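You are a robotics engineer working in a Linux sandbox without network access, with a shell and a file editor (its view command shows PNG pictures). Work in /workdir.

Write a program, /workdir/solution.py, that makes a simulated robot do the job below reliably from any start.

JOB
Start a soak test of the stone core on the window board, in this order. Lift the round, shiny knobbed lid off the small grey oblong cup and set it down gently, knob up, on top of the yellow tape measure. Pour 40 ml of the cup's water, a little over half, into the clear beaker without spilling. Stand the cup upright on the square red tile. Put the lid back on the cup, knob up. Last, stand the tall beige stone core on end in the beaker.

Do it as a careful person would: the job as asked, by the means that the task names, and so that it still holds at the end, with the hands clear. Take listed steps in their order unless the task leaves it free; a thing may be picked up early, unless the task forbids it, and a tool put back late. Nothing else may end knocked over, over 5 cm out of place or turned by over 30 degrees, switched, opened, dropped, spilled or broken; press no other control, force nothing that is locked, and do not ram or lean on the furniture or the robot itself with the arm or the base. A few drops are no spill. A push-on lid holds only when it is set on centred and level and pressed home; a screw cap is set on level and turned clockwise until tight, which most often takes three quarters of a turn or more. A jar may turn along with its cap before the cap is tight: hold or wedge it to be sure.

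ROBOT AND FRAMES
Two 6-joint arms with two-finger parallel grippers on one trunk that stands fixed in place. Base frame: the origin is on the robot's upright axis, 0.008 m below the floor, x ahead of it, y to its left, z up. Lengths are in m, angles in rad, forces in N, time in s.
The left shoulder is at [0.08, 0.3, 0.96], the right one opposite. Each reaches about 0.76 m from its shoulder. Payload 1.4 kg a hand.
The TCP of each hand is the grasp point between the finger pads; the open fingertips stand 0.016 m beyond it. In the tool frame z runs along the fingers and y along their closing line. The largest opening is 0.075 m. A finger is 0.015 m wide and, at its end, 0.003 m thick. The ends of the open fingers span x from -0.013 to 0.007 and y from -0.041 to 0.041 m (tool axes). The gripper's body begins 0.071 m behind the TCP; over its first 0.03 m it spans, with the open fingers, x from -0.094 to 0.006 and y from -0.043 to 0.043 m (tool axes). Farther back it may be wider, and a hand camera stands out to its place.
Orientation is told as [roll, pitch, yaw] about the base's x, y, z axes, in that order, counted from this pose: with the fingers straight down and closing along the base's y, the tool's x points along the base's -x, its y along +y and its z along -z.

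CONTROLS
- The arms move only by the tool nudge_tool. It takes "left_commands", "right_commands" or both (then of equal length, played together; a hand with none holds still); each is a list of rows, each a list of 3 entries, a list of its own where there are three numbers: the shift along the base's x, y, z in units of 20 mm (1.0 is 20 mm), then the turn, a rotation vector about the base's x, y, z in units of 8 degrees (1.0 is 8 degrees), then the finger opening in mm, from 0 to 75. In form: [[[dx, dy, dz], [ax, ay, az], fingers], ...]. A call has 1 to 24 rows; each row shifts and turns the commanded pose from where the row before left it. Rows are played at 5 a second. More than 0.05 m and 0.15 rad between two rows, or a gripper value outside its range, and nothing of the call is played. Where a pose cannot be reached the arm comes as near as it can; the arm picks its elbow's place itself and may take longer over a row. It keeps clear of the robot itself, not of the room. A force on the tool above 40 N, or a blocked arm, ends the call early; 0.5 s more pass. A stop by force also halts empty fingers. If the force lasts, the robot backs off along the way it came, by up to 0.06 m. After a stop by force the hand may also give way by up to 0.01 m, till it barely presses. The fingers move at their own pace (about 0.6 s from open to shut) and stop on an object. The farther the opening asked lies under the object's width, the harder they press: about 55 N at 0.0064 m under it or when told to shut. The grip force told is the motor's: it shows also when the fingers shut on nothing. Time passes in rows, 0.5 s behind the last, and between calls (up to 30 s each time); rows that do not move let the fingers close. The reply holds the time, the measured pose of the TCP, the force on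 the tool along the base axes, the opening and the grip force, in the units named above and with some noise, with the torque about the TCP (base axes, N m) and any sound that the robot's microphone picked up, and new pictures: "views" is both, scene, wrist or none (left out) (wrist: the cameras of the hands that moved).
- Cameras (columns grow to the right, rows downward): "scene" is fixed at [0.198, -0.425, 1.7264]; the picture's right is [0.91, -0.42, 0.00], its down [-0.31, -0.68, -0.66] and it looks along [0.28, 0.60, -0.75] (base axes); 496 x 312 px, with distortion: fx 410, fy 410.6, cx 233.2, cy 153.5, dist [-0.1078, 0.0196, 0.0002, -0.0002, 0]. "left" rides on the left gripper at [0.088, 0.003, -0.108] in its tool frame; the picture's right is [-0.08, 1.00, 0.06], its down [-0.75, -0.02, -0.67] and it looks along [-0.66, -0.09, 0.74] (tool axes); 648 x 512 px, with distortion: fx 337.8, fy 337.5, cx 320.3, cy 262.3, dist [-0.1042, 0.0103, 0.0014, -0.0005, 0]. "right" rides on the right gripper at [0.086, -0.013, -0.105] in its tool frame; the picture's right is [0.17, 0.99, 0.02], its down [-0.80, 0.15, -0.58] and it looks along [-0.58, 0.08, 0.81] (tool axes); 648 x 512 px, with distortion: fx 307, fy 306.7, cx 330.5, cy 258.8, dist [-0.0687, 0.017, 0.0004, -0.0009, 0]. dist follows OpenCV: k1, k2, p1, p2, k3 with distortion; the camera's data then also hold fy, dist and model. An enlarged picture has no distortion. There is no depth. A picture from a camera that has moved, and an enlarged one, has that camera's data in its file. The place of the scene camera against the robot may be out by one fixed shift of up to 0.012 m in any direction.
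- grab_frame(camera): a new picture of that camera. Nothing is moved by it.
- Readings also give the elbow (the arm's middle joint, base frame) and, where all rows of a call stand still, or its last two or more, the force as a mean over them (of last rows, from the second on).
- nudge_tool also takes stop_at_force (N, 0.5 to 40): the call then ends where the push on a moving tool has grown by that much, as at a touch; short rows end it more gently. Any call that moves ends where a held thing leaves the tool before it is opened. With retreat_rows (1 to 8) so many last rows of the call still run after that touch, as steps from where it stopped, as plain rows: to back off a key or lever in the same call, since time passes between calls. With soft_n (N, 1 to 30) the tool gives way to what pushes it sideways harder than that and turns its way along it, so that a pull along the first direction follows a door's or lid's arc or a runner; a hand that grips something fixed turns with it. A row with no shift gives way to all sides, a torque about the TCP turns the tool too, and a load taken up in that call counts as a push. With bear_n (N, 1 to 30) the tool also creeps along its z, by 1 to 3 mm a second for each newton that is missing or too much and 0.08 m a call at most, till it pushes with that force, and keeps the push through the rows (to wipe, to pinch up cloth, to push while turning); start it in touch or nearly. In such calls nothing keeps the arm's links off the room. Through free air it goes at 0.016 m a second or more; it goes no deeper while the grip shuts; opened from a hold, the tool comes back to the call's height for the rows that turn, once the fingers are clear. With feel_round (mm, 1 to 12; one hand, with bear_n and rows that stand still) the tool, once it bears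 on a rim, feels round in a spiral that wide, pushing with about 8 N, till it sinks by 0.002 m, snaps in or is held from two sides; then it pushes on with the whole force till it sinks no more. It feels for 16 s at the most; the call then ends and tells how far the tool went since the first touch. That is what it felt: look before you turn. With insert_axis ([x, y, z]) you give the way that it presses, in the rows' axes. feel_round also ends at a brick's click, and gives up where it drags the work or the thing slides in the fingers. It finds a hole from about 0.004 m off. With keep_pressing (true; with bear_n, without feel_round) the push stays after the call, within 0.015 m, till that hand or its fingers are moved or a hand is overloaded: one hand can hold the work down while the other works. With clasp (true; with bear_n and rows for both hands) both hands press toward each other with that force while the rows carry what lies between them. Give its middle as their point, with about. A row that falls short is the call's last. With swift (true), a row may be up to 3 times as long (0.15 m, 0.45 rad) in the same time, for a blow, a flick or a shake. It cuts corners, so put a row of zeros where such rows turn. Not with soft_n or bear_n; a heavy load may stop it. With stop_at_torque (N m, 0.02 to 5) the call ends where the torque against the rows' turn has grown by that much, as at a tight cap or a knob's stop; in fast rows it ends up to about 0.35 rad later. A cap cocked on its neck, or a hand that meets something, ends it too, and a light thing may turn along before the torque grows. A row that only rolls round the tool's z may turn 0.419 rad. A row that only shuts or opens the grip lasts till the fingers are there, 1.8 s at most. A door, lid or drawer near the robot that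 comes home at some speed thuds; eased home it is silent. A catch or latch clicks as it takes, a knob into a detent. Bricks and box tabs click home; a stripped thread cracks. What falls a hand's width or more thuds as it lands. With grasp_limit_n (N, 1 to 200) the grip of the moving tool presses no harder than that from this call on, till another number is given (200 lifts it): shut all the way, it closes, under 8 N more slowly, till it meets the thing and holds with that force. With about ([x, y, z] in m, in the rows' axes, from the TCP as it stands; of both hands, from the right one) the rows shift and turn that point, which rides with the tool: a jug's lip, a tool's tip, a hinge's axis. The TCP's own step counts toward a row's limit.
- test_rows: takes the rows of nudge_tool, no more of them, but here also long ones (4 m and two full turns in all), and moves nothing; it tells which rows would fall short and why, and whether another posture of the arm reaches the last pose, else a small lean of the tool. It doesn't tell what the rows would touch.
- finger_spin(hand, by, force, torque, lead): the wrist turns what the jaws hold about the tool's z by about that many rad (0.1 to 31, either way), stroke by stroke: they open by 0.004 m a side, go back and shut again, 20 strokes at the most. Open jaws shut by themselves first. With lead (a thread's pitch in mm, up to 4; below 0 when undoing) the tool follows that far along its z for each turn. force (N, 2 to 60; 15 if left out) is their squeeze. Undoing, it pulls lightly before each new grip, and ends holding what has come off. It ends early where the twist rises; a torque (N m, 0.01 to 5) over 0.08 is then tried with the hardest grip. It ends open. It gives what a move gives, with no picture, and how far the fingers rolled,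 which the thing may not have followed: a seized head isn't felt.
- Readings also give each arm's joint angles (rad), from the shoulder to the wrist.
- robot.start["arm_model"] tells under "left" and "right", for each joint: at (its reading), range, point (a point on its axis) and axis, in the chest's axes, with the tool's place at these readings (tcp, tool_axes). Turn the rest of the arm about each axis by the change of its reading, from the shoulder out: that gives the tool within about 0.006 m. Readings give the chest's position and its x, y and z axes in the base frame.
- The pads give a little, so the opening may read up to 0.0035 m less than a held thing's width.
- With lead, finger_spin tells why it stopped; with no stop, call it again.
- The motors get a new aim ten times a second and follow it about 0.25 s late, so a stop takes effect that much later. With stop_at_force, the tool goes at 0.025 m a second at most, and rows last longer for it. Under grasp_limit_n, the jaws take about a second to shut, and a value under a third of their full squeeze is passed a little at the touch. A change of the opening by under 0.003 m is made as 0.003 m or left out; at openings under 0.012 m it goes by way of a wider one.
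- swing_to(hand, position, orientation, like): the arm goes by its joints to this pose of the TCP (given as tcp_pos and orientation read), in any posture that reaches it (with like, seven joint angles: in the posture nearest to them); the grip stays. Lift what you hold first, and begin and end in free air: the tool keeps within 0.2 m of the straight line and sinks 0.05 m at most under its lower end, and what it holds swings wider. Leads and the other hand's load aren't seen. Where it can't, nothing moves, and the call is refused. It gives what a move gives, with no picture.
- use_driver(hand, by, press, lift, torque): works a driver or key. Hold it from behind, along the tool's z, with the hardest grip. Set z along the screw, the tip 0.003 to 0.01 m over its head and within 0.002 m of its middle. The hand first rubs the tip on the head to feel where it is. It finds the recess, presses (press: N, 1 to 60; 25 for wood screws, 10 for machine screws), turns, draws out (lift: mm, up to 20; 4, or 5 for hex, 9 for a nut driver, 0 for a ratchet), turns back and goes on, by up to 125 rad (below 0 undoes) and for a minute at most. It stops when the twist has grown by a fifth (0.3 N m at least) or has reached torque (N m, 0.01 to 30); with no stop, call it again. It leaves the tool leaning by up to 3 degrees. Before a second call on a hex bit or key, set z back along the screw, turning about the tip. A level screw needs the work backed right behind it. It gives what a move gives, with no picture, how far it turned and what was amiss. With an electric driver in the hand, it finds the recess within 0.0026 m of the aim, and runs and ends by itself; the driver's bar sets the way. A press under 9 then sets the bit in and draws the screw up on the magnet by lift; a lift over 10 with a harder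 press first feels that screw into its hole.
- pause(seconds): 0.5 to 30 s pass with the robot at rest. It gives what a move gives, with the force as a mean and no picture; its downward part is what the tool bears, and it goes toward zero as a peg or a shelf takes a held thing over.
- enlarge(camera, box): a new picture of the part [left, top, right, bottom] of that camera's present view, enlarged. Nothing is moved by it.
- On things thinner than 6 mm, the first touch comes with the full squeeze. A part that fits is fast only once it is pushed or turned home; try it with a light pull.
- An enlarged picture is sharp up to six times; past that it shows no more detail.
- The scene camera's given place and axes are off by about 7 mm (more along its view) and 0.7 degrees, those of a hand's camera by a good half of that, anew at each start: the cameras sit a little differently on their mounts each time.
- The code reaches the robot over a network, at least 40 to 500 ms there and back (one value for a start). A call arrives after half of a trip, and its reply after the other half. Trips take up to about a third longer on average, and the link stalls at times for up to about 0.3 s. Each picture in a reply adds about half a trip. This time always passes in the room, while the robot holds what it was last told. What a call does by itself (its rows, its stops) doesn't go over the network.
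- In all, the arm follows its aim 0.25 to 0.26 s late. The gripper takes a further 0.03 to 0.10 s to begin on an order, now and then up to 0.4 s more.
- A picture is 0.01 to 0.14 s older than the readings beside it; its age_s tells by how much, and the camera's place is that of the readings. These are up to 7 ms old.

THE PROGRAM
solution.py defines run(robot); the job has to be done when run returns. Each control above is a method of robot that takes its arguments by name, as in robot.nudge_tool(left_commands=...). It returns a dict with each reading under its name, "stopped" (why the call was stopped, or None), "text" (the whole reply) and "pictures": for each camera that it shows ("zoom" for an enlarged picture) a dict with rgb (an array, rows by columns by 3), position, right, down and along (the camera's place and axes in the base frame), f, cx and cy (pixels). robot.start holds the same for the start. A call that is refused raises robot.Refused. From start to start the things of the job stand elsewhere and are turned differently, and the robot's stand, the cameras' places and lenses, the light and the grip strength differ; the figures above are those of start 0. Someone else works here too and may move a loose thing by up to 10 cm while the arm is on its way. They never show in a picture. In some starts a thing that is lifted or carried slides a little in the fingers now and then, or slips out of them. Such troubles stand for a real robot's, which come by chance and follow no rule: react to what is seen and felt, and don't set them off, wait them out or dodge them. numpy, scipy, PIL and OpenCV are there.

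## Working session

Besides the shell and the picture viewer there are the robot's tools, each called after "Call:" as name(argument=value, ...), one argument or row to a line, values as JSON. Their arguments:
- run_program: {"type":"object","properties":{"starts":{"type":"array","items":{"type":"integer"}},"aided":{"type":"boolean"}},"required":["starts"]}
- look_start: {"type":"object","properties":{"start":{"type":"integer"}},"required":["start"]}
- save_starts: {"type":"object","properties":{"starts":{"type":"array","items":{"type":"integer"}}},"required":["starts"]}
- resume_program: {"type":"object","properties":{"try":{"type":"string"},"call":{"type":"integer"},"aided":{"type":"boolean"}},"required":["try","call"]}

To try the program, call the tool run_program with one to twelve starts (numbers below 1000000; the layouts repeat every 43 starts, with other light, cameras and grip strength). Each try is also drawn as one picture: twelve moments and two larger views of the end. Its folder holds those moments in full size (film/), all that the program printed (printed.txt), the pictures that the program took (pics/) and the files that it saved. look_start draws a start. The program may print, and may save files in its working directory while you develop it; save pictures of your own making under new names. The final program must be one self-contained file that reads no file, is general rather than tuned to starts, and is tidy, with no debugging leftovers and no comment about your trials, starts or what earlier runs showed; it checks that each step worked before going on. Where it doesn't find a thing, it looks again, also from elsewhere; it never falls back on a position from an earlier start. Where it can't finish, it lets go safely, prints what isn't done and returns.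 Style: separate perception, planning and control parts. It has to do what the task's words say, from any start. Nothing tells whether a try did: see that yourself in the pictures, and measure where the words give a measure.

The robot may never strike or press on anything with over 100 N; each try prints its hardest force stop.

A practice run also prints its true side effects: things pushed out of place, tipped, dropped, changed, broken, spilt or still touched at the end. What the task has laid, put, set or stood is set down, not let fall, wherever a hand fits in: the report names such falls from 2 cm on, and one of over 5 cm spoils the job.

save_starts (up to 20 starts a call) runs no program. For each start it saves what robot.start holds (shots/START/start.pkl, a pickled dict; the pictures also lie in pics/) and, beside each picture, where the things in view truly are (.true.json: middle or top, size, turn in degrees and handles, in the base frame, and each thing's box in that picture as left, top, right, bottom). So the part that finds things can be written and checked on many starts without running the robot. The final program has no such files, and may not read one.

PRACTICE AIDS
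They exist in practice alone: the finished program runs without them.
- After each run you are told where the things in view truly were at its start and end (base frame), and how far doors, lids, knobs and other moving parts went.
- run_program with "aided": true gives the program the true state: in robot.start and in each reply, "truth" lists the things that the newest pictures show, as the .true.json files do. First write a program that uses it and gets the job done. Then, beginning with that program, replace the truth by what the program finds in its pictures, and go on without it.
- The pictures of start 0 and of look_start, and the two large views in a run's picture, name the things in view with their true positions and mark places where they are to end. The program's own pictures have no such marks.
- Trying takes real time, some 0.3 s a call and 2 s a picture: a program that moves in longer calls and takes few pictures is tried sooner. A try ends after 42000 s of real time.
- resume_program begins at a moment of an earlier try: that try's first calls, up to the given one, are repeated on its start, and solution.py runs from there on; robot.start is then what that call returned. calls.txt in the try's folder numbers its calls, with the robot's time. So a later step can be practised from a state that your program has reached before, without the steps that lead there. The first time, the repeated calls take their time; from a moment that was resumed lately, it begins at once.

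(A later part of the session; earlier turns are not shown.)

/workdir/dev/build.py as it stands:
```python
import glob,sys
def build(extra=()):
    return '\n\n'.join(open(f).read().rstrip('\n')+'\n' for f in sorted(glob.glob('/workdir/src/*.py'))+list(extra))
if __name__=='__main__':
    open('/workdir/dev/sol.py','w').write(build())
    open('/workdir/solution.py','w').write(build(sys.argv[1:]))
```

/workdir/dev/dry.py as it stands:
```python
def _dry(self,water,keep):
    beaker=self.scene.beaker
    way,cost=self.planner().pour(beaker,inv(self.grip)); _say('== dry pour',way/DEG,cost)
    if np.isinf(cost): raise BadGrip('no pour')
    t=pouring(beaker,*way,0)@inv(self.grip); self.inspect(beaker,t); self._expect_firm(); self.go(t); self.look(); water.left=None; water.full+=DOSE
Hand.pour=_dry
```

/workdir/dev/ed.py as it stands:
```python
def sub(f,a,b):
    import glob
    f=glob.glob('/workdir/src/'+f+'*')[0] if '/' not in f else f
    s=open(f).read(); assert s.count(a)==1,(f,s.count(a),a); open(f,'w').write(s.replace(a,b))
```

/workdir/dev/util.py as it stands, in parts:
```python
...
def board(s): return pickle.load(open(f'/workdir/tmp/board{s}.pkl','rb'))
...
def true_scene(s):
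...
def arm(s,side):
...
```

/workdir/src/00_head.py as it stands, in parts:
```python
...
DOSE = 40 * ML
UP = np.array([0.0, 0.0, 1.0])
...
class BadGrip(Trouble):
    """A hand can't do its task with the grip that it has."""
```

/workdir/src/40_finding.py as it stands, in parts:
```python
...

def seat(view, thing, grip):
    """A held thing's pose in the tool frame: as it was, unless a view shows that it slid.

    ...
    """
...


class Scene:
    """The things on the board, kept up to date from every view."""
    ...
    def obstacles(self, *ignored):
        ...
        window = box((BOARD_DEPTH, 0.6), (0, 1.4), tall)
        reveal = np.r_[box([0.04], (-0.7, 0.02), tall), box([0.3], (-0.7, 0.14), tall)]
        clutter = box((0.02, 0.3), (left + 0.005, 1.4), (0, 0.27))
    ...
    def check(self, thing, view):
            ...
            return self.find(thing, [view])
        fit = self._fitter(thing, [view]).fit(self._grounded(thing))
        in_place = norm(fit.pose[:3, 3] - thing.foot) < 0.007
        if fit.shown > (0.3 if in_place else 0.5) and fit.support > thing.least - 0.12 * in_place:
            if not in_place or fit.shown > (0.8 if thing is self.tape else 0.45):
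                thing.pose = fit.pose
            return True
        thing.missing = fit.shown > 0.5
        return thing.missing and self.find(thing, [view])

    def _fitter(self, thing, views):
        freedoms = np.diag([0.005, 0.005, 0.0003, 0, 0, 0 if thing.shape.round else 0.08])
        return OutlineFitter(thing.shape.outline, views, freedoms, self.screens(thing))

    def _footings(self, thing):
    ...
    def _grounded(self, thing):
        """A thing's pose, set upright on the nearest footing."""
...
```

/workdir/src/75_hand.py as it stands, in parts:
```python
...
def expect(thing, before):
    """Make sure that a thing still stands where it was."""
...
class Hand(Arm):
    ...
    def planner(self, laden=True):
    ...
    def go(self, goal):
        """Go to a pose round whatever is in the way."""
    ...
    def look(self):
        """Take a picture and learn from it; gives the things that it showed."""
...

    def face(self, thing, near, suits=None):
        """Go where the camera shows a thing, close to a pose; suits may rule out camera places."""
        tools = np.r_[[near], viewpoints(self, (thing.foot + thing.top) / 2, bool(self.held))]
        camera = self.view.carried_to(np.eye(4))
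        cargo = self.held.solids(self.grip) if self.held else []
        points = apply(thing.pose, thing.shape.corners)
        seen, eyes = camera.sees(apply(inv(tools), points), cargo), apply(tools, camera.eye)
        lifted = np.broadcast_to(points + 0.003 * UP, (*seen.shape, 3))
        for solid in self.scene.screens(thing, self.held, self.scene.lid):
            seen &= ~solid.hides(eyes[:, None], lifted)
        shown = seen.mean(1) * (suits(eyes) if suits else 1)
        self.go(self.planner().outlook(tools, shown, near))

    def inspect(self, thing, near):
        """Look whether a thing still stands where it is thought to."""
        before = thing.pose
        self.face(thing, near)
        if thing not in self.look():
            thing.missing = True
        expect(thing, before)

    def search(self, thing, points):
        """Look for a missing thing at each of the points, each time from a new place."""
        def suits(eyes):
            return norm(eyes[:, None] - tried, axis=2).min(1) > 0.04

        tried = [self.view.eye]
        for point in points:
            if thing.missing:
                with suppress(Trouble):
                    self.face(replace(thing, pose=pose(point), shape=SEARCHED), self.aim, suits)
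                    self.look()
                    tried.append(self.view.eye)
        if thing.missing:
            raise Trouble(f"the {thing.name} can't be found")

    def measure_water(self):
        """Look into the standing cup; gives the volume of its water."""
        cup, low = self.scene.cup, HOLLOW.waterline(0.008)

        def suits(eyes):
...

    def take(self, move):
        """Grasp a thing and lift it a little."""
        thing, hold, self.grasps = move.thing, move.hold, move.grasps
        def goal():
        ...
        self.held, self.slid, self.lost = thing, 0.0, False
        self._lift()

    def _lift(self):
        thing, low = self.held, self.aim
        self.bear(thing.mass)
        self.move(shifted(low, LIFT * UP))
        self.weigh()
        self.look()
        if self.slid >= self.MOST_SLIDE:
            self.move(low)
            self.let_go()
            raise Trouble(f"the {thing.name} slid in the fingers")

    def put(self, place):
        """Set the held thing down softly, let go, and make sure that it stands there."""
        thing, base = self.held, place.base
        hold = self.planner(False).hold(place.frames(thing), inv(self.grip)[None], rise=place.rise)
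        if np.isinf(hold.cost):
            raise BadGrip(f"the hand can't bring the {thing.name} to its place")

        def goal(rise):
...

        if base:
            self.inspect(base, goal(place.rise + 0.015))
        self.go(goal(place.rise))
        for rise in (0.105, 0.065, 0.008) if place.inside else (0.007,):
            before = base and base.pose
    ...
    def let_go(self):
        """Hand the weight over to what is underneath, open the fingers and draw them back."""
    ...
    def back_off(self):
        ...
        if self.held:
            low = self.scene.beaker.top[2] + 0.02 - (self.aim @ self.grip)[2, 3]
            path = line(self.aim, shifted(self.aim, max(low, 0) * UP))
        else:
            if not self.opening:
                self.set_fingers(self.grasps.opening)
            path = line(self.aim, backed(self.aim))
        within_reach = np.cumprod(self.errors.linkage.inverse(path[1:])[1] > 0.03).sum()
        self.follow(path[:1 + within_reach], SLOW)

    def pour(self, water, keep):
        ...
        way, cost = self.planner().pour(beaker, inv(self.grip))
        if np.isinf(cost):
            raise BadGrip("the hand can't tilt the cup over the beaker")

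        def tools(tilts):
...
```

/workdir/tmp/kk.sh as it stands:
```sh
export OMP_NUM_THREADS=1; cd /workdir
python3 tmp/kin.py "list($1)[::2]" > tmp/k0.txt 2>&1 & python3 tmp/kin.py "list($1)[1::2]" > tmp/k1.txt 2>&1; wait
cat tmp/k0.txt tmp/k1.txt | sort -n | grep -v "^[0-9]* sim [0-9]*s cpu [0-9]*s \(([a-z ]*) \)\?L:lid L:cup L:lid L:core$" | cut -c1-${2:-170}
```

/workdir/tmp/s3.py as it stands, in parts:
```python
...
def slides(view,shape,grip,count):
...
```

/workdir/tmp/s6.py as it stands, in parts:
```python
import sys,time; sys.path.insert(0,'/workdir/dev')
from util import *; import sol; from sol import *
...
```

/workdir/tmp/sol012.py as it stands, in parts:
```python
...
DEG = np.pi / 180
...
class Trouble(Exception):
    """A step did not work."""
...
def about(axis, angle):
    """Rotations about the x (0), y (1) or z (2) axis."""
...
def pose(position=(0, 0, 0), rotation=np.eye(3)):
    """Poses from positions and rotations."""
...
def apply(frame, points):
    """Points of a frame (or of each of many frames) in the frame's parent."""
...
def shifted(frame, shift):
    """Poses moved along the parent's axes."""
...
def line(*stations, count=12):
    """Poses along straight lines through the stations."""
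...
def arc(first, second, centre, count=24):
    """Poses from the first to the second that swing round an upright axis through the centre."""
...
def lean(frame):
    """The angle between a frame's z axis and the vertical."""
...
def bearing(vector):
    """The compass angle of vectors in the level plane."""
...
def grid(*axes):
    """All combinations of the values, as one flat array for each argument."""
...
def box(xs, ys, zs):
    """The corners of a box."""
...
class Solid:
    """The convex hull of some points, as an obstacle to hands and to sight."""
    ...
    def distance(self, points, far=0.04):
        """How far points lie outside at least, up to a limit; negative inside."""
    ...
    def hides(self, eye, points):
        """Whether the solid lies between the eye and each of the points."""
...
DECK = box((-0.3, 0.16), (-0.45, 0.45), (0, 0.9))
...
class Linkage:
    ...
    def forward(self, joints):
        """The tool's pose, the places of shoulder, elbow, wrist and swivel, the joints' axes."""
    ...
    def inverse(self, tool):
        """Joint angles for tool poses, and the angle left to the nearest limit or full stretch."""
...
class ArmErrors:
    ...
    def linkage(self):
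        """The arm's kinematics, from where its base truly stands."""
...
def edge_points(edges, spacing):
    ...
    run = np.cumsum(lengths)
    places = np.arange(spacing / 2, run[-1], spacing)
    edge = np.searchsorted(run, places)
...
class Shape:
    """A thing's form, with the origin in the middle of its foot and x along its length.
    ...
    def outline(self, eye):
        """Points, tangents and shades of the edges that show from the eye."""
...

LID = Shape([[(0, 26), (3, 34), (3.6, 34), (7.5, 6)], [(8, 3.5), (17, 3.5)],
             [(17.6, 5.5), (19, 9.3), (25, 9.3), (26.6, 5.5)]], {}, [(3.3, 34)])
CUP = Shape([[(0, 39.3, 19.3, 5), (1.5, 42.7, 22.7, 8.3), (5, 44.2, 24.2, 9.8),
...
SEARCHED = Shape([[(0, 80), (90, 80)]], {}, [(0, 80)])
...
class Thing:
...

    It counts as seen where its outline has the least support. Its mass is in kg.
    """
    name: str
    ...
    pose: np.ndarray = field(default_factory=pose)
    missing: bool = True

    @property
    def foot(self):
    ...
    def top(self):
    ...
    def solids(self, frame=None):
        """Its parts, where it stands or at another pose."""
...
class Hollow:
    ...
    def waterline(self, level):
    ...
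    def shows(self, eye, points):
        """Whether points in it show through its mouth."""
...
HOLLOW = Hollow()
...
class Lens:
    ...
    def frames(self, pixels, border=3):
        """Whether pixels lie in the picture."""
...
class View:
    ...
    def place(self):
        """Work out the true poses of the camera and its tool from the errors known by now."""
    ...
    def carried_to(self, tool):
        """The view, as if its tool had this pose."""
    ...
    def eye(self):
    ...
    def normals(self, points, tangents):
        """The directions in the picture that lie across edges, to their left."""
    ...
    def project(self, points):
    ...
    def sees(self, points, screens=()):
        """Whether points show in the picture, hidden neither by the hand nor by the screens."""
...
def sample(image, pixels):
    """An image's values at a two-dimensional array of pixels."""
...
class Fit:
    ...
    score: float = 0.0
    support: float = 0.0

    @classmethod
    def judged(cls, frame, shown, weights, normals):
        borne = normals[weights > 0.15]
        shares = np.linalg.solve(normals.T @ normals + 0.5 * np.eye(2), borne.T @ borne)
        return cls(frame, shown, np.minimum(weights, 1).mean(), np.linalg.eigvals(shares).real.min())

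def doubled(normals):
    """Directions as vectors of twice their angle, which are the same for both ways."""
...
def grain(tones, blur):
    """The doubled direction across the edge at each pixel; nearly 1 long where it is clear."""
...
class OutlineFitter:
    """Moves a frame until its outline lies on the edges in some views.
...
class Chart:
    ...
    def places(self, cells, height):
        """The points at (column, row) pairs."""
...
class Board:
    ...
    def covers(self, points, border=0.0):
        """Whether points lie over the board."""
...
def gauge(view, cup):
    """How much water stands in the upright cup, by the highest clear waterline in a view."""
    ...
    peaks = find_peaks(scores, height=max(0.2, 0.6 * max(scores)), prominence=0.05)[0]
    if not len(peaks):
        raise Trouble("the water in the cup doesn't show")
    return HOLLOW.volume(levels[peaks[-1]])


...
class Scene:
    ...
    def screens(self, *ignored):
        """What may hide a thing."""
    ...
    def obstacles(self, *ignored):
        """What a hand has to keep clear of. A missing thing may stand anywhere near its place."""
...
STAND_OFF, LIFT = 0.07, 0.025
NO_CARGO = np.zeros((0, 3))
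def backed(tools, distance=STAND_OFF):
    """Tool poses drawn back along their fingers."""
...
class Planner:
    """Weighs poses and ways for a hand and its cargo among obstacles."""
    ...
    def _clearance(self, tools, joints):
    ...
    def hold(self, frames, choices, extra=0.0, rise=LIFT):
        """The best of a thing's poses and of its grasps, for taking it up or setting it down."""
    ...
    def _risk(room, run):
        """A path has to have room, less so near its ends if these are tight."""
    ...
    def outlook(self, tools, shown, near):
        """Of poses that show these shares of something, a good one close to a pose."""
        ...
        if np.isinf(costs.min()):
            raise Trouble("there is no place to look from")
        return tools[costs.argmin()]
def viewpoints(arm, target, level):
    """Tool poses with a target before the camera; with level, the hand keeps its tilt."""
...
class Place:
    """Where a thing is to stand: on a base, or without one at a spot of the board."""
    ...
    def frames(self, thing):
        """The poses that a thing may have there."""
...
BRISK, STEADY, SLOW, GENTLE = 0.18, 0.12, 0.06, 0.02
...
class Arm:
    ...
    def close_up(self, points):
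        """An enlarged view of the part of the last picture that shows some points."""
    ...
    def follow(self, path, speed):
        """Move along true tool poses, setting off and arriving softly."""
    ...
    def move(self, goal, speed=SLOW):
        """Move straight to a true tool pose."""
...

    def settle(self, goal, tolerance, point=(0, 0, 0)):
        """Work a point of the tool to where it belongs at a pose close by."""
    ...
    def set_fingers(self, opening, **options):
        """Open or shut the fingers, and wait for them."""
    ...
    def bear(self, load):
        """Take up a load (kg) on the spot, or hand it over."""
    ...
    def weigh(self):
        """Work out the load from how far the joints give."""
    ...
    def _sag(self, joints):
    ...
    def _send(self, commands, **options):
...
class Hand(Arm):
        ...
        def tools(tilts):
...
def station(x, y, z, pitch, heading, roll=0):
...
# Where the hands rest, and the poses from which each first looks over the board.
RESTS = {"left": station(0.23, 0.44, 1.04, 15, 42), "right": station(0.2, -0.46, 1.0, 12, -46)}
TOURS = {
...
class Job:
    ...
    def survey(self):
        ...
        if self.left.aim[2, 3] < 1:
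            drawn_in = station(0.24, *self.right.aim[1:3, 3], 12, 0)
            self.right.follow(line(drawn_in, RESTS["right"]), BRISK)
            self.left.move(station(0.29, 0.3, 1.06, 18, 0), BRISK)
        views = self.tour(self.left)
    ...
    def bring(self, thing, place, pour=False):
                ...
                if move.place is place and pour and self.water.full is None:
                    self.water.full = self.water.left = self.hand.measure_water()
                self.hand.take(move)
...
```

```bash
cd /workdir && cat > tmp/e.py <<'E'
import sys; sys.path.insert(0,'/workdir/dev')
from ed import sub
sub('25','''LID = Shape([[(0, 26), (3, 34), (3.6, 34), (7.5, 6)], [(8, 3.5), (17, 3.5)],
             [(17.6, 5.5), (19, 9.3), (25, 9.3), (26.6, 5.5)]], {}, [(3.3, 34)])''',
'''LID = Shape([[(0.3, 33.7), (4, 34), (6.5, 28), (8.5, 6)], [(9, 4), (17, 4)],
             [(17.4, 5), (19.5, 9.4), (25, 9.4), (27, 6)]], {(4.2, 33.7): -1}, [(4, 34)])''')
sub('25','np.arange(spacing / 2, run[-1], spacing)','np.arange(spacing / 2, lengths.sum(), spacing)')
s=open('src/40_finding.py').read()
a=s.index('def seat('); b=s.index('class Scene')
s=s[:a]+'''def slides(view, shape, grip, count):
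    """The likeliest poses of a shape that has slid far between the fingers."""
    def score(frame):
        points, tangents, _ = shape.outline(apply(inv(frame), view.eye))
        points, tangents = apply(frame, points), tangents @ frame[:3, :3].T
        return len(points) and np.mean(
            sample(edges, view.project(points)[None]) * doubled(view.normals(points, tangents)))

    edges, up = grain(view.tones, 4), grip[:3, 2]
    ahead, down, tilt = grid(np.arange(-0.018, 0.019, 0.006), np.arange(-0.012, 0.029, 0.004),
                             np.arange(-24, 25, 4) * DEG)
    moved = shifted(grip, np.outer(ahead, np.cross([0, 1, 0], up)) - np.outer(down, up))
    return sorted(pose(rotation=about(1, tilt)) @ moved, key=score)[-count:]


def seat(view, thing, grip):
    """A held thing's pose in the tool frame: as it was, unless a view shows that it slid.

    None if it doesn't show near there.
    """
    view, shape = view.carried_to(np.eye(4)), thing.shape
    freedoms = np.diag([0.004, 0.0005, 0.004, 0.015, 0.06, 0.015])
    freedoms[3:, :3] = np.cross(freedoms[3:, 3:], grip[:3, 3])
    fitter = OutlineFitter(shape.outline, [view], freedoms)
    fit = fitter.fit(grip)
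    if fit.merit < 0.4:
        fit = max(fit, *map(fitter.fit, slides(view, shape, grip, 8)), key=lambda each: each.merit)
    if fit.merit < 0.25:
        return None
    points = shape.outline(apply(inv(grip), view.eye))[0]
    shift = view.project(apply(fit.pose, points)) - view.project(apply(grip, points))
    return fit.pose if norm(np.median(shift, 0)) > 3 else grip


'''+s[b:]
open('src/40_finding.py','w').write(s)
sub('30','''    support: float = 0.0

''','''    support: float = 0.0

    @property
    def merit(self):
        return self.score * self.support

''')
sub('40','''        fit = self._fitter(thing, [view]).fit(self._grounded(thing))
        in_place = norm(fit.pose[:3, 3] - thing.foot) < 0.007
        if fit.shown > (0.3 if in_place else 0.5) and fit.support > thing.least - 0.12 * in_place:
            if not in_place or fit.shown > (0.8 if thing is self.tape else 0.45):
                thing.pose = fit.pose
            return True
''','''        fit = self._fitter(thing, [view]).fit(self._grounded(thing))
        # A far or low view tells little about how far off a thing stands.
        sight = thing.foot - view.eye
        doubt = 1 - min(0.5 * sight[2] / (sight @ sight), 1, key=abs)**2
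        away = about(2, bearing(sight))[:, 0]
        frame = shifted(fit.pose, doubt * away * (away @ (thing.foot - fit.pose[:3, 3])))
        in_place = norm(frame[:3, 3] - thing.foot) < 0.007
        least = thing.least - in_place * (0.12 + doubt * max(thing.least - 0.5, 0))
        if fit.shown > (0.3 if in_place else 0.5) and fit.support > least:
            if not in_place or fit.shown > (0.8 if thing is self.tape else 0.45):
                thing.pose = frame
            return True
''')
sub('40','box([0.04], (-0.7, 0.02), tall)','box([0.06], (-0.7, 0.03), tall)')
E
python3 tmp/e.py; grep -n "Planner(" src/*.py
```

```text
src/50_planning.py:325:        return Planner(arm, self.scene.obstacles(thing), grasps.opening, cargo)
src/75_hand.py:27:        return Planner(self, self.scene.obstacles(self.held), opening, cargo)
src/75_hand.py:124:        if not Planner(self, self.scene.obstacles(thing), self.opening).allows(approach):
```

```bash
cd /workdir && cat > tmp/e.py <<'E'
import sys; sys.path.insert(0,'/workdir/dev')
from ed import sub
sub('20','''ARM_RADIUS = 0.04
''','''ARM_RADIUS = 0.04
# The outer end of the swivel's motor, from the swivel: x along its axis, y along the wrist's.
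KNUCKLE = box([-0.1], (-0.03, 0.03), (-0.035, 0.035))
''')
sub('50','''    """Weighs poses and ways for a hand and its cargo among obstacles."""

    def __init__(self, arm, obstacles, opening, cargo=NO_CARGO):
        self.linkage = arm.errors.linkage
''','''    """Weighs poses and ways for a hand and its cargo, among all but the thing that it handles."""

    def __init__(self, arm, scene, thing, opening, cargo=NO_CARGO):
        self.linkage, self.blocks = arm.errors.linkage, arm.blocks
        self.board, self.laden = scene.board, len(cargo) > 0
''')
sub('50','[*obstacles, Solid(DECK)','[*scene.obstacles(thing), Solid(DECK)')
sub('50','''np.zeros(len(self.points)), [ARM''','''np.zeros(len(self.points) + len(KNUCKLE)), [ARM''')
sub('50','''        _, elbow, wrist, swivel = np.moveaxis(self.linkage.forward(joints)[1], -2, 0)
        links = np.stack([swivel, wrist, (3 * wrist + elbow) / 4, (wrist + elbow) / 2], -2)
        points = np.float32(np.concatenate([apply(tools, self.points), links], -2))
        return np.stack([(solid.distance(points, 0.08) - self.radii).min(-1)
                         for solid in self.obstacles], -1)
''','''        _, places, axes = self.linkage.forward(joints)
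        _, elbow, wrist, swivel = np.moveaxis(places, -2, 0)
        x, y = axes[..., 4, :], axes[..., 3, :]
        knuckle = apply(pose(swivel, np.stack([x, y, np.cross(x, y)], -1)), KNUCKLE)
        links = np.stack([swivel, wrist, (3 * wrist + elbow) / 4, (wrist + elbow) / 2], -2)
        points = np.float32(np.concatenate([apply(tools, self.points), knuckle, links], -2))
        return np.stack([(solid.distance(points, 0.08) - self.radii).min(-1)
                         for solid in self.obstacles], -1)

    def _overhangs(self, tools):
        """Whether the cargo would miss the board if it fell."""
        return self.laden & ~self.board.covers(tools[..., :3, 3], 0.04)

    def _blocked(self, joints):
        """How often the arm was held up near each path."""
        return sum((norm(joints - block, axis=-1) < 0.25).any(-1) for block in self.blocks)
''')
sub('50','''        strain += 0.1 * (joints[..., 4:]**2).sum(-1).mean(-1)
''','''        strain += 0.1 * (joints[..., 4:]**2).sum(-1).mean(-1) + 5 * self._blocked(joints)
''')
sub('50','''        runs = norm(np.diff(paths[..., :3, 3], axis=1, prepend=paths[:, :1, :3, 3]), axis=2).cumsum(1)
        joints, spares = self.linkage.inverse(paths)
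        efforts = runs[:, -1] + 0.05 * abs(np.diff(joints, axis=1)).sum((1, 2))
''','''        steps = norm(np.diff(paths[..., :3, 3], axis=1, prepend=paths[:, :1, :3, 3]), axis=2)
        joints, spares = self.linkage.inverse(paths)
        efforts = ((steps * (1 + self._overhangs(paths))).sum(1) + self._blocked(joints)
                   + 0.05 * abs(np.diff(joints, axis=1)).sum((1, 2)))
''')
sub('50','''            cost = efforts[k] + self._risk(self._clearance(paths[k], joints[k]), runs[k, :, None])
''','''            room = self._clearance(paths[k], joints[k])
            cost = efforts[k] + self._risk(room, steps[k].cumsum()[:, None])
''')
sub('50','''        extra = (8 * norm(away[:, :3], axis=1) + norm(away[:, 3:], axis=1)
''','''        extra = (8 * norm(away[:, :3], axis=1) + norm(away[:, 3:], axis=1) + self._overhangs(tools)
''')
sub('50','Planner(arm, self.scene.obstacles(thing), grasps','Planner(arm, self.scene, thing, grasps')
sub('50','grid([0.04, 0.01, -0.03], [-0.1, -0.05, 0, 0.05, 0.1], np.arange(0.03, 0.32, 0.04))','grid([0.07, 0.04, 0.01, -0.03], np.linspace(-0.1, 0.1, 5), np.arange(0.03, 0.32, 0.04))')
sub('75','Planner(self, self.scene.obstacles(self.held), opening','Planner(self, self.scene, self.held, opening')
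sub('75','Planner(self, self.scene.obstacles(thing), self','Planner(self, self.scene, thing, self')
sub('70','''        self.way, self.trim = np.zeros(6), np.zeros(6)
''','''        self.way, self.trim, self.blocks = np.zeros(6), np.zeros(6), []
''')
sub('70','''            if reply["stopped"]:
                self.command, self.aim, self.trim = self.posture.tool, self.tool, np.zeros(6)
                self.lost = "left the tool" in reply["stopped"]
                raise Trouble(f"the {self.side} arm stopped: {reply['stopped']}")
''','''            self._check(reply)

    def _check(self, reply):
        """If a call was cut short, take up the arm's present pose as its aim."""
        stopped = reply["stopped"]
        if stopped or "out of reach" in reply["text"]:
            self.command = self.posture.tool if stopped else self._holding_command()
            self.aim, self.trim = self.tool, np.zeros(6)
            self.lost = "left the tool" in (stopped or "")
            if not self.lost:
                self.blocks.append(self.posture.joints)
            raise Trouble(f"the {self.side} arm stopped: {stopped or 'a pose was out of reach'}")

    def _holding_command(self):
        joints = self.posture.joints
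        return self.errors.nominal.forward(joints - self.load * self._sag(joints))[0]
''')
sub('70','''        self.opening, joints = opening, self.posture.joints
        still = self.errors.nominal.forward(joints - self.load * self._sag(joints))[0]
        self._send(still[None], **options)
''','''        self.opening = opening
        self._send(self._holding_command()[None], **options)
''')
E
python3 tmp/e.py; python3 dev/build.py; cat > tmp/p10.py <<'E'
import sys,time,types; sys.path.insert(0,'/workdir/dev')
from util import *; import sol; from sol import *
np.set_printoptions(precision=0,suppress=True,linewidth=200)
W=[]
for s in range(33):
    S=true_scene(s); row=[]
    for side in ('right','left'):
        h=arm(s,side); P=Planner(h,S,None,.075); base=h.errors.linkage.base
        def cl(path):
            j,sp=P.linkage.inverse(path); c=P._clearance(path,j).min(0); return [1000*c[:4].min(),1000*c[4:-2].min(),1000*c[-2:].min()]
        if side=='right':
            up=arc(RESTS[side],h.aim,base)[-1]; f=pose(base,about(2,bearing(h.aim[:3,3]-base)-bearing(RESTS[side][:3,3]-base))); up=f@pose(-base)@RESTS[side]
            row+=cl(h.aim[None])+cl(line(h.aim,up)[2:])+cl(arc(up,RESTS[side],base))
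            T=[RESTS[side],*TOURS[side]]
        else:
            T=[station(0.29, 0.3, 1.06, 18, 0),*TOURS[side]]; row+=cl(h.aim[None])+cl(line(h.aim,T[0])[2:])
        row+=cl(np.vstack([arc(a,b,base) for a,b in zip(T,T[1:])]))+cl(RESTS[side][None])
    W.append(row)
W=np.array(W); print(W.min(0).reshape(-1,3).T); print(W.argmin(0).reshape(-1,3).T)
E
python3 tmp/p10.py
```

```text
[[-44. -36. -43. -35.  34.  -3.  25.  36.   8.]
 [  8.  19.  40.  40.  40.   8.  27.  40.  40.]
 [ 34.  20.  22.  23.  23.  40.  34.  40.  40.]]
[[19 19  9  9  9 10  3 31 19]
 [31 31  0  0  0 15  7  0  0]
 [ 5 31  9  9  9  0 16  0  0]]
```

```bash
cd /workdir && cat > tmp/p11.py <<'E'
import sys,time,types; sys.path.insert(0,'/workdir/dev')
from util import *; import sol; from sol import *
np.set_printoptions(precision=3,suppress=True,linewidth=200)
def kn(L,T):
    j=L.inverse(T)[0]; _,pl,ax=L.forward(j); x,y=ax[...,4,:],ax[...,3,:]
    return apply(pose(pl[...,3,:],np.stack([x,y,np.cross(x,y)],-1)),KNUCKLE).reshape(-1,3)
for s in range(33):
    S=true_scene(s); h=arm(s,'right'); L=h.errors.linkage; B=inv(S.board.frame); K=apply(B,kn(L,h.aim))
    K2=apply(B,kn(L,arc(RESTS['right'],TOURS['right'][0],L.base))); K2=K2[K2[:,1]<.02]
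    if K[:,0].max()>.045: print(s,h.aim[:3,3],S.board.frame[:2,3],'%.0f'%(bearing(S.board.frame[:3,0])/DEG),K[:,0].max().round(3),K[:,1].min().round(3),'tour',K2[:,0].max().round(3))
E
python3 tmp/p11.py; grep -l "leant" runs/0*/calls.txt runs/0*/trace.txt 2>/dev/null
```

```text
0 [ 0.297 -0.247  0.884] [ 0.339 -0.33 ] -6 0.098 0.086 tour 0.04
1 [ 0.303 -0.298  0.884] [ 0.396 -0.261] 7 0.051 -0.073 tour -0.021
3 [ 0.293 -0.375  0.884] [ 0.375 -0.258] 6 0.054 -0.178 tour 0.0
5 [ 0.307 -0.302  1.034] [ 0.305 -0.297] -4 0.068 -0.032 tour 0.076
6 [ 0.396 -0.303  0.884] [ 0.476 -0.349] -2 0.064 0.019 tour -0.099
7 [ 0.292 -0.377  0.884] [ 0.361 -0.244] 6 0.064 -0.193 tour 0.012
9 [ 0.39  -0.224  1.038] [ 0.283 -0.327] -3 0.169 0.075 tour 0.095
10 [ 0.293 -0.376  0.884] [ 0.369 -0.27 ] 5 0.063 -0.166 tour 0.008
14 [ 0.389 -0.219  0.886] [ 0.375 -0.305] 4 0.165 0.066 tour 0.004
15 [ 0.303 -0.3    0.884] [ 0.395 -0.266] 7 0.053 -0.068 tour -0.019
19 [ 0.389 -0.221  0.886] [ 0.3   -0.317] -1 0.235 0.088 tour 0.079
20 [ 0.298 -0.244  0.884] [ 0.35  -0.278] -4 0.095 0.03 tour 0.033
21 [ 0.237 -0.461  1.034] [ 0.31  -0.228] 4 0.047 -0.319 tour 0.063
22 [ 0.388 -0.222  0.885] [ 0.337 -0.316] -5 0.19 0.104 tour 0.043
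24 [ 0.292 -0.378  0.884] [ 0.382 -0.256] -1 0.061 -0.175 tour -0.001
25 [ 0.298 -0.242  0.884] [ 0.359 -0.296] 3 0.089 0.039 tour 0.019
26 [ 0.237 -0.462  1.034] [ 0.325 -0.254] -1 0.06 -0.291 tour 0.056
27 [ 0.388 -0.222  1.035] [ 0.284 -0.329] -1 0.171 0.073 tour 0.094
30 [ 0.305 -0.3    0.884] [ 0.4   -0.278] 7 0.05 -0.059 tour -0.023
31 [ 0.299 -0.244  0.884] [ 0.299 -0.356] -3 0.141 0.109 tour 0.078
32 [ 0.385 -0.221  0.885] [ 0.316 -0.309] -4 0.213 0.094 tour 0.064
runs/012_start23/trace.txt
runs/012_start3/trace.txt
```

```bash
cd /workdir && cat > tmp/e.py <<'E'
import sys; sys.path.insert(0,'/workdir/dev')
from ed import sub
sub('90','''{"left": station(0.23, 0.44, 1.04, 15, 42), "right": station(0.2, -0.46, 1.0, 12, -46)}''','''{"left": station(0.23, 0.43, 1.06, 25, 41), "right": station(0.2, -0.45, 1.06, 25, -51)}''')
sub('90','''            drawn_in = station(0.24, *self.right.aim[1:3, 3], 12, 0)
            self.right.follow(line(drawn_in, RESTS["right"]), BRISK)
''','''            self.right.fold(RESTS["right"])
''')
sub('70','''    def settle(self''','''    def fold(self, goal):
        """Draw the hand straight in first, and only then swing it round to a pose."""
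        base = self.errors.linkage.base
        angle = bearing(self.aim[:3, 3] - base) - bearing(goal[:3, 3] - base)
        self.follow(arc(pose(base, about(2, angle)) @ shifted(goal, -base), goal, base), BRISK)

    def settle(self''')
s=open('src/75_hand.py').read()
a=s.index('    def face('); b=s.index('    def take(')
s=s[:a]+'''    def face(self, thing, near, suits=None):
        """Go where the camera shows a thing, close to a pose; suits may rule out camera places."""
        tools = np.r_[[near], viewpoints(self, (thing.foot + thing.top) / 2, bool(self.held))]
        camera = self.view.carried_to(np.eye(4))
        cargo = self.held.solids(self.grip) if self.held else []
        points = apply(thing.pose, thing.shape.corners)
        seen, eyes = camera.sees(apply(inv(tools), points), cargo), apply(tools, camera.eye)
        lifted = np.broadcast_to(points + 0.003 * UP, (*seen.shape, 3))
        for solid in self.scene.screens(thing, self.held, self.scene.lid):
            seen &= ~solid.hides(eyes[:, None], lifted)
        shown = seen.mean(1) * (suits(eyes) if suits else 1)
        for eye in thing.poor_eyes:
            shown *= np.where(norm(eyes - eye, axis=1) < 0.05, 0.5, 1)
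        self.go(self.planner().outlook(tools, shown, near))

    def inspect(self, thing, near):
        """Look whether a thing still stands where it is thought to."""
        before = thing.pose
        self.face(thing, near)
        if thing not in self.look():
            thing.missing = True
        expect(thing, before)

    def search(self, thing, points):
        """Look for a missing thing at each of the points, each time from a new place."""
        for point in points:
            if thing.missing:
                thing.poor_eyes.append(self.view.eye)
                with suppress(Trouble):
                    self.face(replace(thing, pose=pose(point), shape=SEARCHED), self.aim)
                    self.look()
        if thing.missing:
            raise (BadGrip if self.held else Trouble)(f"the {thing.name} can't be found")

    def measure_water(self, least=0.0):
        """Look into the standing cup; gives the volume of its water."""
        cup, low = self.scene.cup, HOLLOW.waterline(0.008)

        def suits(eyes):
            shown = HOLLOW.shows(apply(inv(cup.pose), eyes)[:, None], low).mean(1)
            return np.minimum(shown / 0.35, 1)

        before = cup.pose
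        self.face(cup, self.aim, suits)
        self.look()
        expect(cup, before)
        volume = gauge(self.close_up(apply(cup.pose, cup.shape.corners)), cup)
        if volume <= least:
            cup.poor_eyes.append(self.view.eye)
            raise Trouble("the water in the cup doesn't show")
        return volume

'''+s[b:]
open('src/75_hand.py','w').write(s)
sub('25','''    It counts as seen where its outline has the least support. Its mass is in kg.
''','''    It counts as seen where its outline has the least support. Its mass is in kg. Its poor eyes
    are the camera places from which it didn't show well.
''')
sub('25','''    missing: bool = True
''','''    missing: bool = True
    poor_eyes: list = field(default_factory=list)
''')
sub('40','''    if not len(peaks):
        raise Trouble("the water in the cup doesn't show")
    return HOLLOW.volume(levels[peaks[-1]])
''','''    return HOLLOW.volume(levels[peaks[-1]]) if len(peaks) else 0.0
''')
sub('90','self.water.left = self.hand.measure_water()','self.water.left = self.hand.measure_water(1.3 * DOSE)')
sub('75','''        thing, low = self.held, self.aim
        self.bear(thing.mass)
        self.move(shifted(low, LIFT * UP))
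        self.weigh()
        self.look()
        if self.slid >= self.MOST_SLIDE:
            self.move(low)
            self.let_go()
            raise Trouble(f"the {thing.name} slid in the fingers")
''','''        thing, origin = self.held, Place(spot=self.held.pose)
        self.bear(thing.mass)
        self.move(shifted(self.aim, LIFT * UP))
        self.weigh()
        self.look()
        if high and self.slid < self.MOST_SLIDE:
            self._rise()
            self.look()
        if self.slid >= self.MOST_SLIDE:
            self.put(origin)
            raise Trouble(f"the {thing.name} slid in the fingers")

    def _rise(self):
        """Lift the held thing straight up to the height at which it is carried."""
        low = self.scene.beaker.top[2] + 0.02 - (self.aim @ self.grip)[2, 3]
        self._toward(shifted(self.aim, max(low, 0) * UP))

    def _toward(self, goal):
        """Move straight toward a pose, as far as the arm reaches."""
        path = line(self.aim, goal)
        within_reach = np.cumprod(self.errors.linkage.inverse(path[1:])[1] > 0.03).sum()
        self.follow(path[:1 + within_reach], SLOW)

    def _expect_clear(self, cost, task):
        """Make sure that a task with the held thing can be done."""
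        if np.isinf(cost):
            lost_sight = any(thing.missing for thing in self.scene.things)
            raise (Trouble if lost_sight else BadGrip)(f"the hand has no room to {task}")
''')
sub('75','''        self._lift()

    def _lift(self):''','''        self._lift(high=move.place.base is not None)

    def _lift(self, high):''')
sub('75','"""Grasp a thing and lift it a little."""','"""Grasp a thing and lift it."""')
sub('75','''        hold = self.planner(False).hold(place.frames(thing), inv(self.grip)[None], rise=place.rise)
        if np.isinf(hold.cost):
            raise BadGrip(f"the hand can't bring the {thing.name} to its place")
''','''        hold = self.planner(False).hold(place.frames(thing), inv(self.grip)[None], rise=place.rise)
        self._expect_clear(hold.cost, f"set the {thing.name} down")
''')
sub('75','''        if base:
            self.inspect(base, goal(place.rise + 0.015))
''','''        if base:
            with suppress(NoOutlook):
                self.inspect(base, goal(place.rise + 0.015))
''')
sub('75','''        if np.isinf(cost):
            raise BadGrip("the hand can't tilt the cup over the beaker")
''','''        self._expect_clear(cost, "tilt the cup over the beaker")
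''')
sub('75','''            low = self.scene.beaker.top[2] + 0.02 - (self.aim @ self.grip)[2, 3]
            path = line(self.aim, shifted(self.aim, max(low, 0) * UP))
        else:
            if not self.opening:
                self.set_fingers(self.grasps.opening)
            path = line(self.aim, backed(self.aim))
        within_reach = np.cumprod(self.errors.linkage.inverse(path[1:])[1] > 0.03).sum()
        self.follow(path[:1 + within_reach], SLOW)
''','''            self._rise()
        else:
            if not self.opening:
                self.set_fingers(self.grasps.opening)
            self._toward(backed(self.aim))
''')
sub('50','raise Trouble("there is no place to look from")','raise NoOutlook("there is no place to look from")')
open('src/00_head.py','a').write('''

class NoOutlook(Trouble):
    """A hand can't go where its camera would show a thing."""
''')
E
python3 tmp/e.py; python3 dev/build.py dev/spy.py dev/dry.py; python3 tmp/p10.py; bash tmp/kk.sh "[*range(33),117,209]"
```

```text
[[-44. -36.   2. -12.  40.  -3.  25.  36.  31.]
 [  8.  23.  40.  40.  40.   8.  27.  40.  40.]
 [ 34.  19.  40.  40.  40.  40.  34.  40.  40.]]
[[19 19  9  9  0 10  3 31 19]
 [31 31  0  0  0 15  7  0  0]
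 [ 5  3  0  0  0  0 16  0  0]]
1 sim 219s cpu 7s L:lid R:cup L:cup L:lid L:core
3 sim 201s cpu 7s L:lid L:cup* L:cup L:lid L:core
5 sim 223s cpu 7s L:lid R:cup L:cup L:lid L:core
6 sim 257s cpu 7s L:lid R:cup L:cup L:lid R:core L:core
8 sim 214s cpu 7s L:lid R:cup L:cup L:lid L:core
11 sim 260s cpu 6s L:lid R:cup L:cup L:lid R:core L:core
12 sim 180s cpu 5s L:lid L:cup L:lid L:core Trouble: the beaker isn't where it was risk1.2(o8 23mm) risk1.0(o12 12mm)
13 sim 191s cpu 8s L:lid L:core risk0.7(o6 29mm) L:cup L:lid L:core
17 sim 221s cpu 6s L:lid R:cup L:cup L:lid L:core
23 sim 218s cpu 7s L:lid R:cup* L:cup L:lid L:core
25 sim 217s cpu 7s L:lid R:cup L:cup L:lid L:core
26 sim 193s cpu 7s L:lid L:cup* L:cup L:lid L:core
28 sim 222s cpu 8s L:lid R:cup L:cup L:lid L:core
29 sim 206s cpu 6s R:lid L:cup L:lid R:core
32 sim 218s cpu 7s L:lid R:cup L:cup L:lid L:core
```

```bash
cd /workdir && cat > tmp/e.py <<'E'
import sys; sys.path.insert(0,'/workdir/dev')
from ed import sub
sub('90','station(0.24, -0.14, 1.1, 28, 45)','station(0.22, -0.16, 1.1, 28, 45)')
sub('50','''def viewpoints(arm, target, level):
    """Tool poses with a target before the camera; with level, the hand keeps its tilt."""''','''def viewpoints(arm, target, laden):
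    """Tool poses with a target before the camera; a laden hand tilts no more than it has to."""''')
sub('50','''    if level:
        rotation = arm.aim[:3, :3]
''','''    if laden:
        rotation = arm.aim[:3, :3] @ about(1, max(115 * DEG - lean(arm.aim), 0))
''')
E
python3 tmp/e.py; python3 dev/build.py dev/spy.py dev/dry.py; python3 tmp/p10.py | head -1; bash tmp/kk.sh "[12,17,23,209]"; cat tmp/d5.py | head -30
```

```text
[[-44. -36.   2. -10.  40.  -3.  25.  36.  31.]
17 sim 217s cpu 6s L:lid R:cup L:cup L:lid L:core
23 sim 218s cpu 7s L:lid R:cup* L:cup L:lid L:core
import sys,time; sys.path.insert(0,'/workdir/dev')
from util import *; from sol import *
cv2.setNumThreads(1); np.set_printoptions(precision=1,suppress=True,linewidth=200)
FR=np.diag([.01,.01,.001,0,0,.2])[[0,1,2,5]]
for s in map(int,sys.argv[1:]):
    V,B=board(s); T=true_things(s); area=B.covers(COARSE.plane(0),.02); t0=time.process_time(); out=[]; found={}
    for k in ['TILE','CORE','TAPE','BEAKER','LID','CUP']:
        sh=T[k][0].scaled(1.03 if k=="TAPE" else 1); scr=[Solid(apply(P,h)) for n,(x,P) in found.items() if n!='BEAKER' for h in x.hulls]
        C=spot(sh,V,B.height+.075*(k=='LID'),area,3); F=[OutlineFitter(sh.outline,V,FR,scr).fit(c,False) for c in C]
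        f=max(F,key=lambda f:f.support)
        if k=='TAPE':
            G=[(OutlineFitter(x.outline,V,FR,scr).fit(f.pose@pose(rotation=about(2,a)),False),x) for a in (0,) for x in map(sh.scaled,(.98,1,1.02,1.04,1.06,1.08))]
            print('   tape',np.array([g[0].support for g in G])*100,np.array(truth(s)['tape measure']['size'])*1000); f,sh=max(G,key=lambda g:g[0].support)
        found[k]=(sh,f.pose)
        out.append('%s %s %s'%(k,[int(100*f.support) for f in F],(f.pose[:3,3]-T[k][1][:3,3]-[0,0,B.height-T['CUP'][1][2,3]])*1000))
    print(s,'%.1fs'%(time.process_time()-t0),*out); pickle.dump(found,open(f'tmp/found{s}.pkl','wb'))
```

```bash
cd /workdir && ls src dev && wc -l src/* && ls runs | tail -20
```

```text
dev:
build.py
dry.py
ed.py
ex1.py
ex2.py
ex2b.py
ex3.py
ex4.py
ex5.py
ex6.py
kin.py
sol.py
spy.py
util.py
vis0.py

src:
00_head.py
10_geometry.py
20_robot.py
25_things.py
30_views.py
35_board.py
40_finding.py
50_planning.py
70_arm.py
75_hand.py
90_job.py
   35 src/00_head.py
  128 src/10_geometry.py
  163 src/20_robot.py
  166 src/25_things.py
  247 src/30_views.py
  222 src/35_board.py
  190 src/40_finding.py
  389 src/50_planning.py
  160 src/70_arm.py
  248 src/75_hand.py
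  186 src/90_job.py
 2134 total
009_start19
009_start23
009_start27
009_start29
009_start31
009_start6
010_start19
010_start2
010_start27
010_start7
011_start2
011_start27
011_start8
011_start9
012_start13
012_start17
012_start23
012_start29
012_start3
012_start5
```

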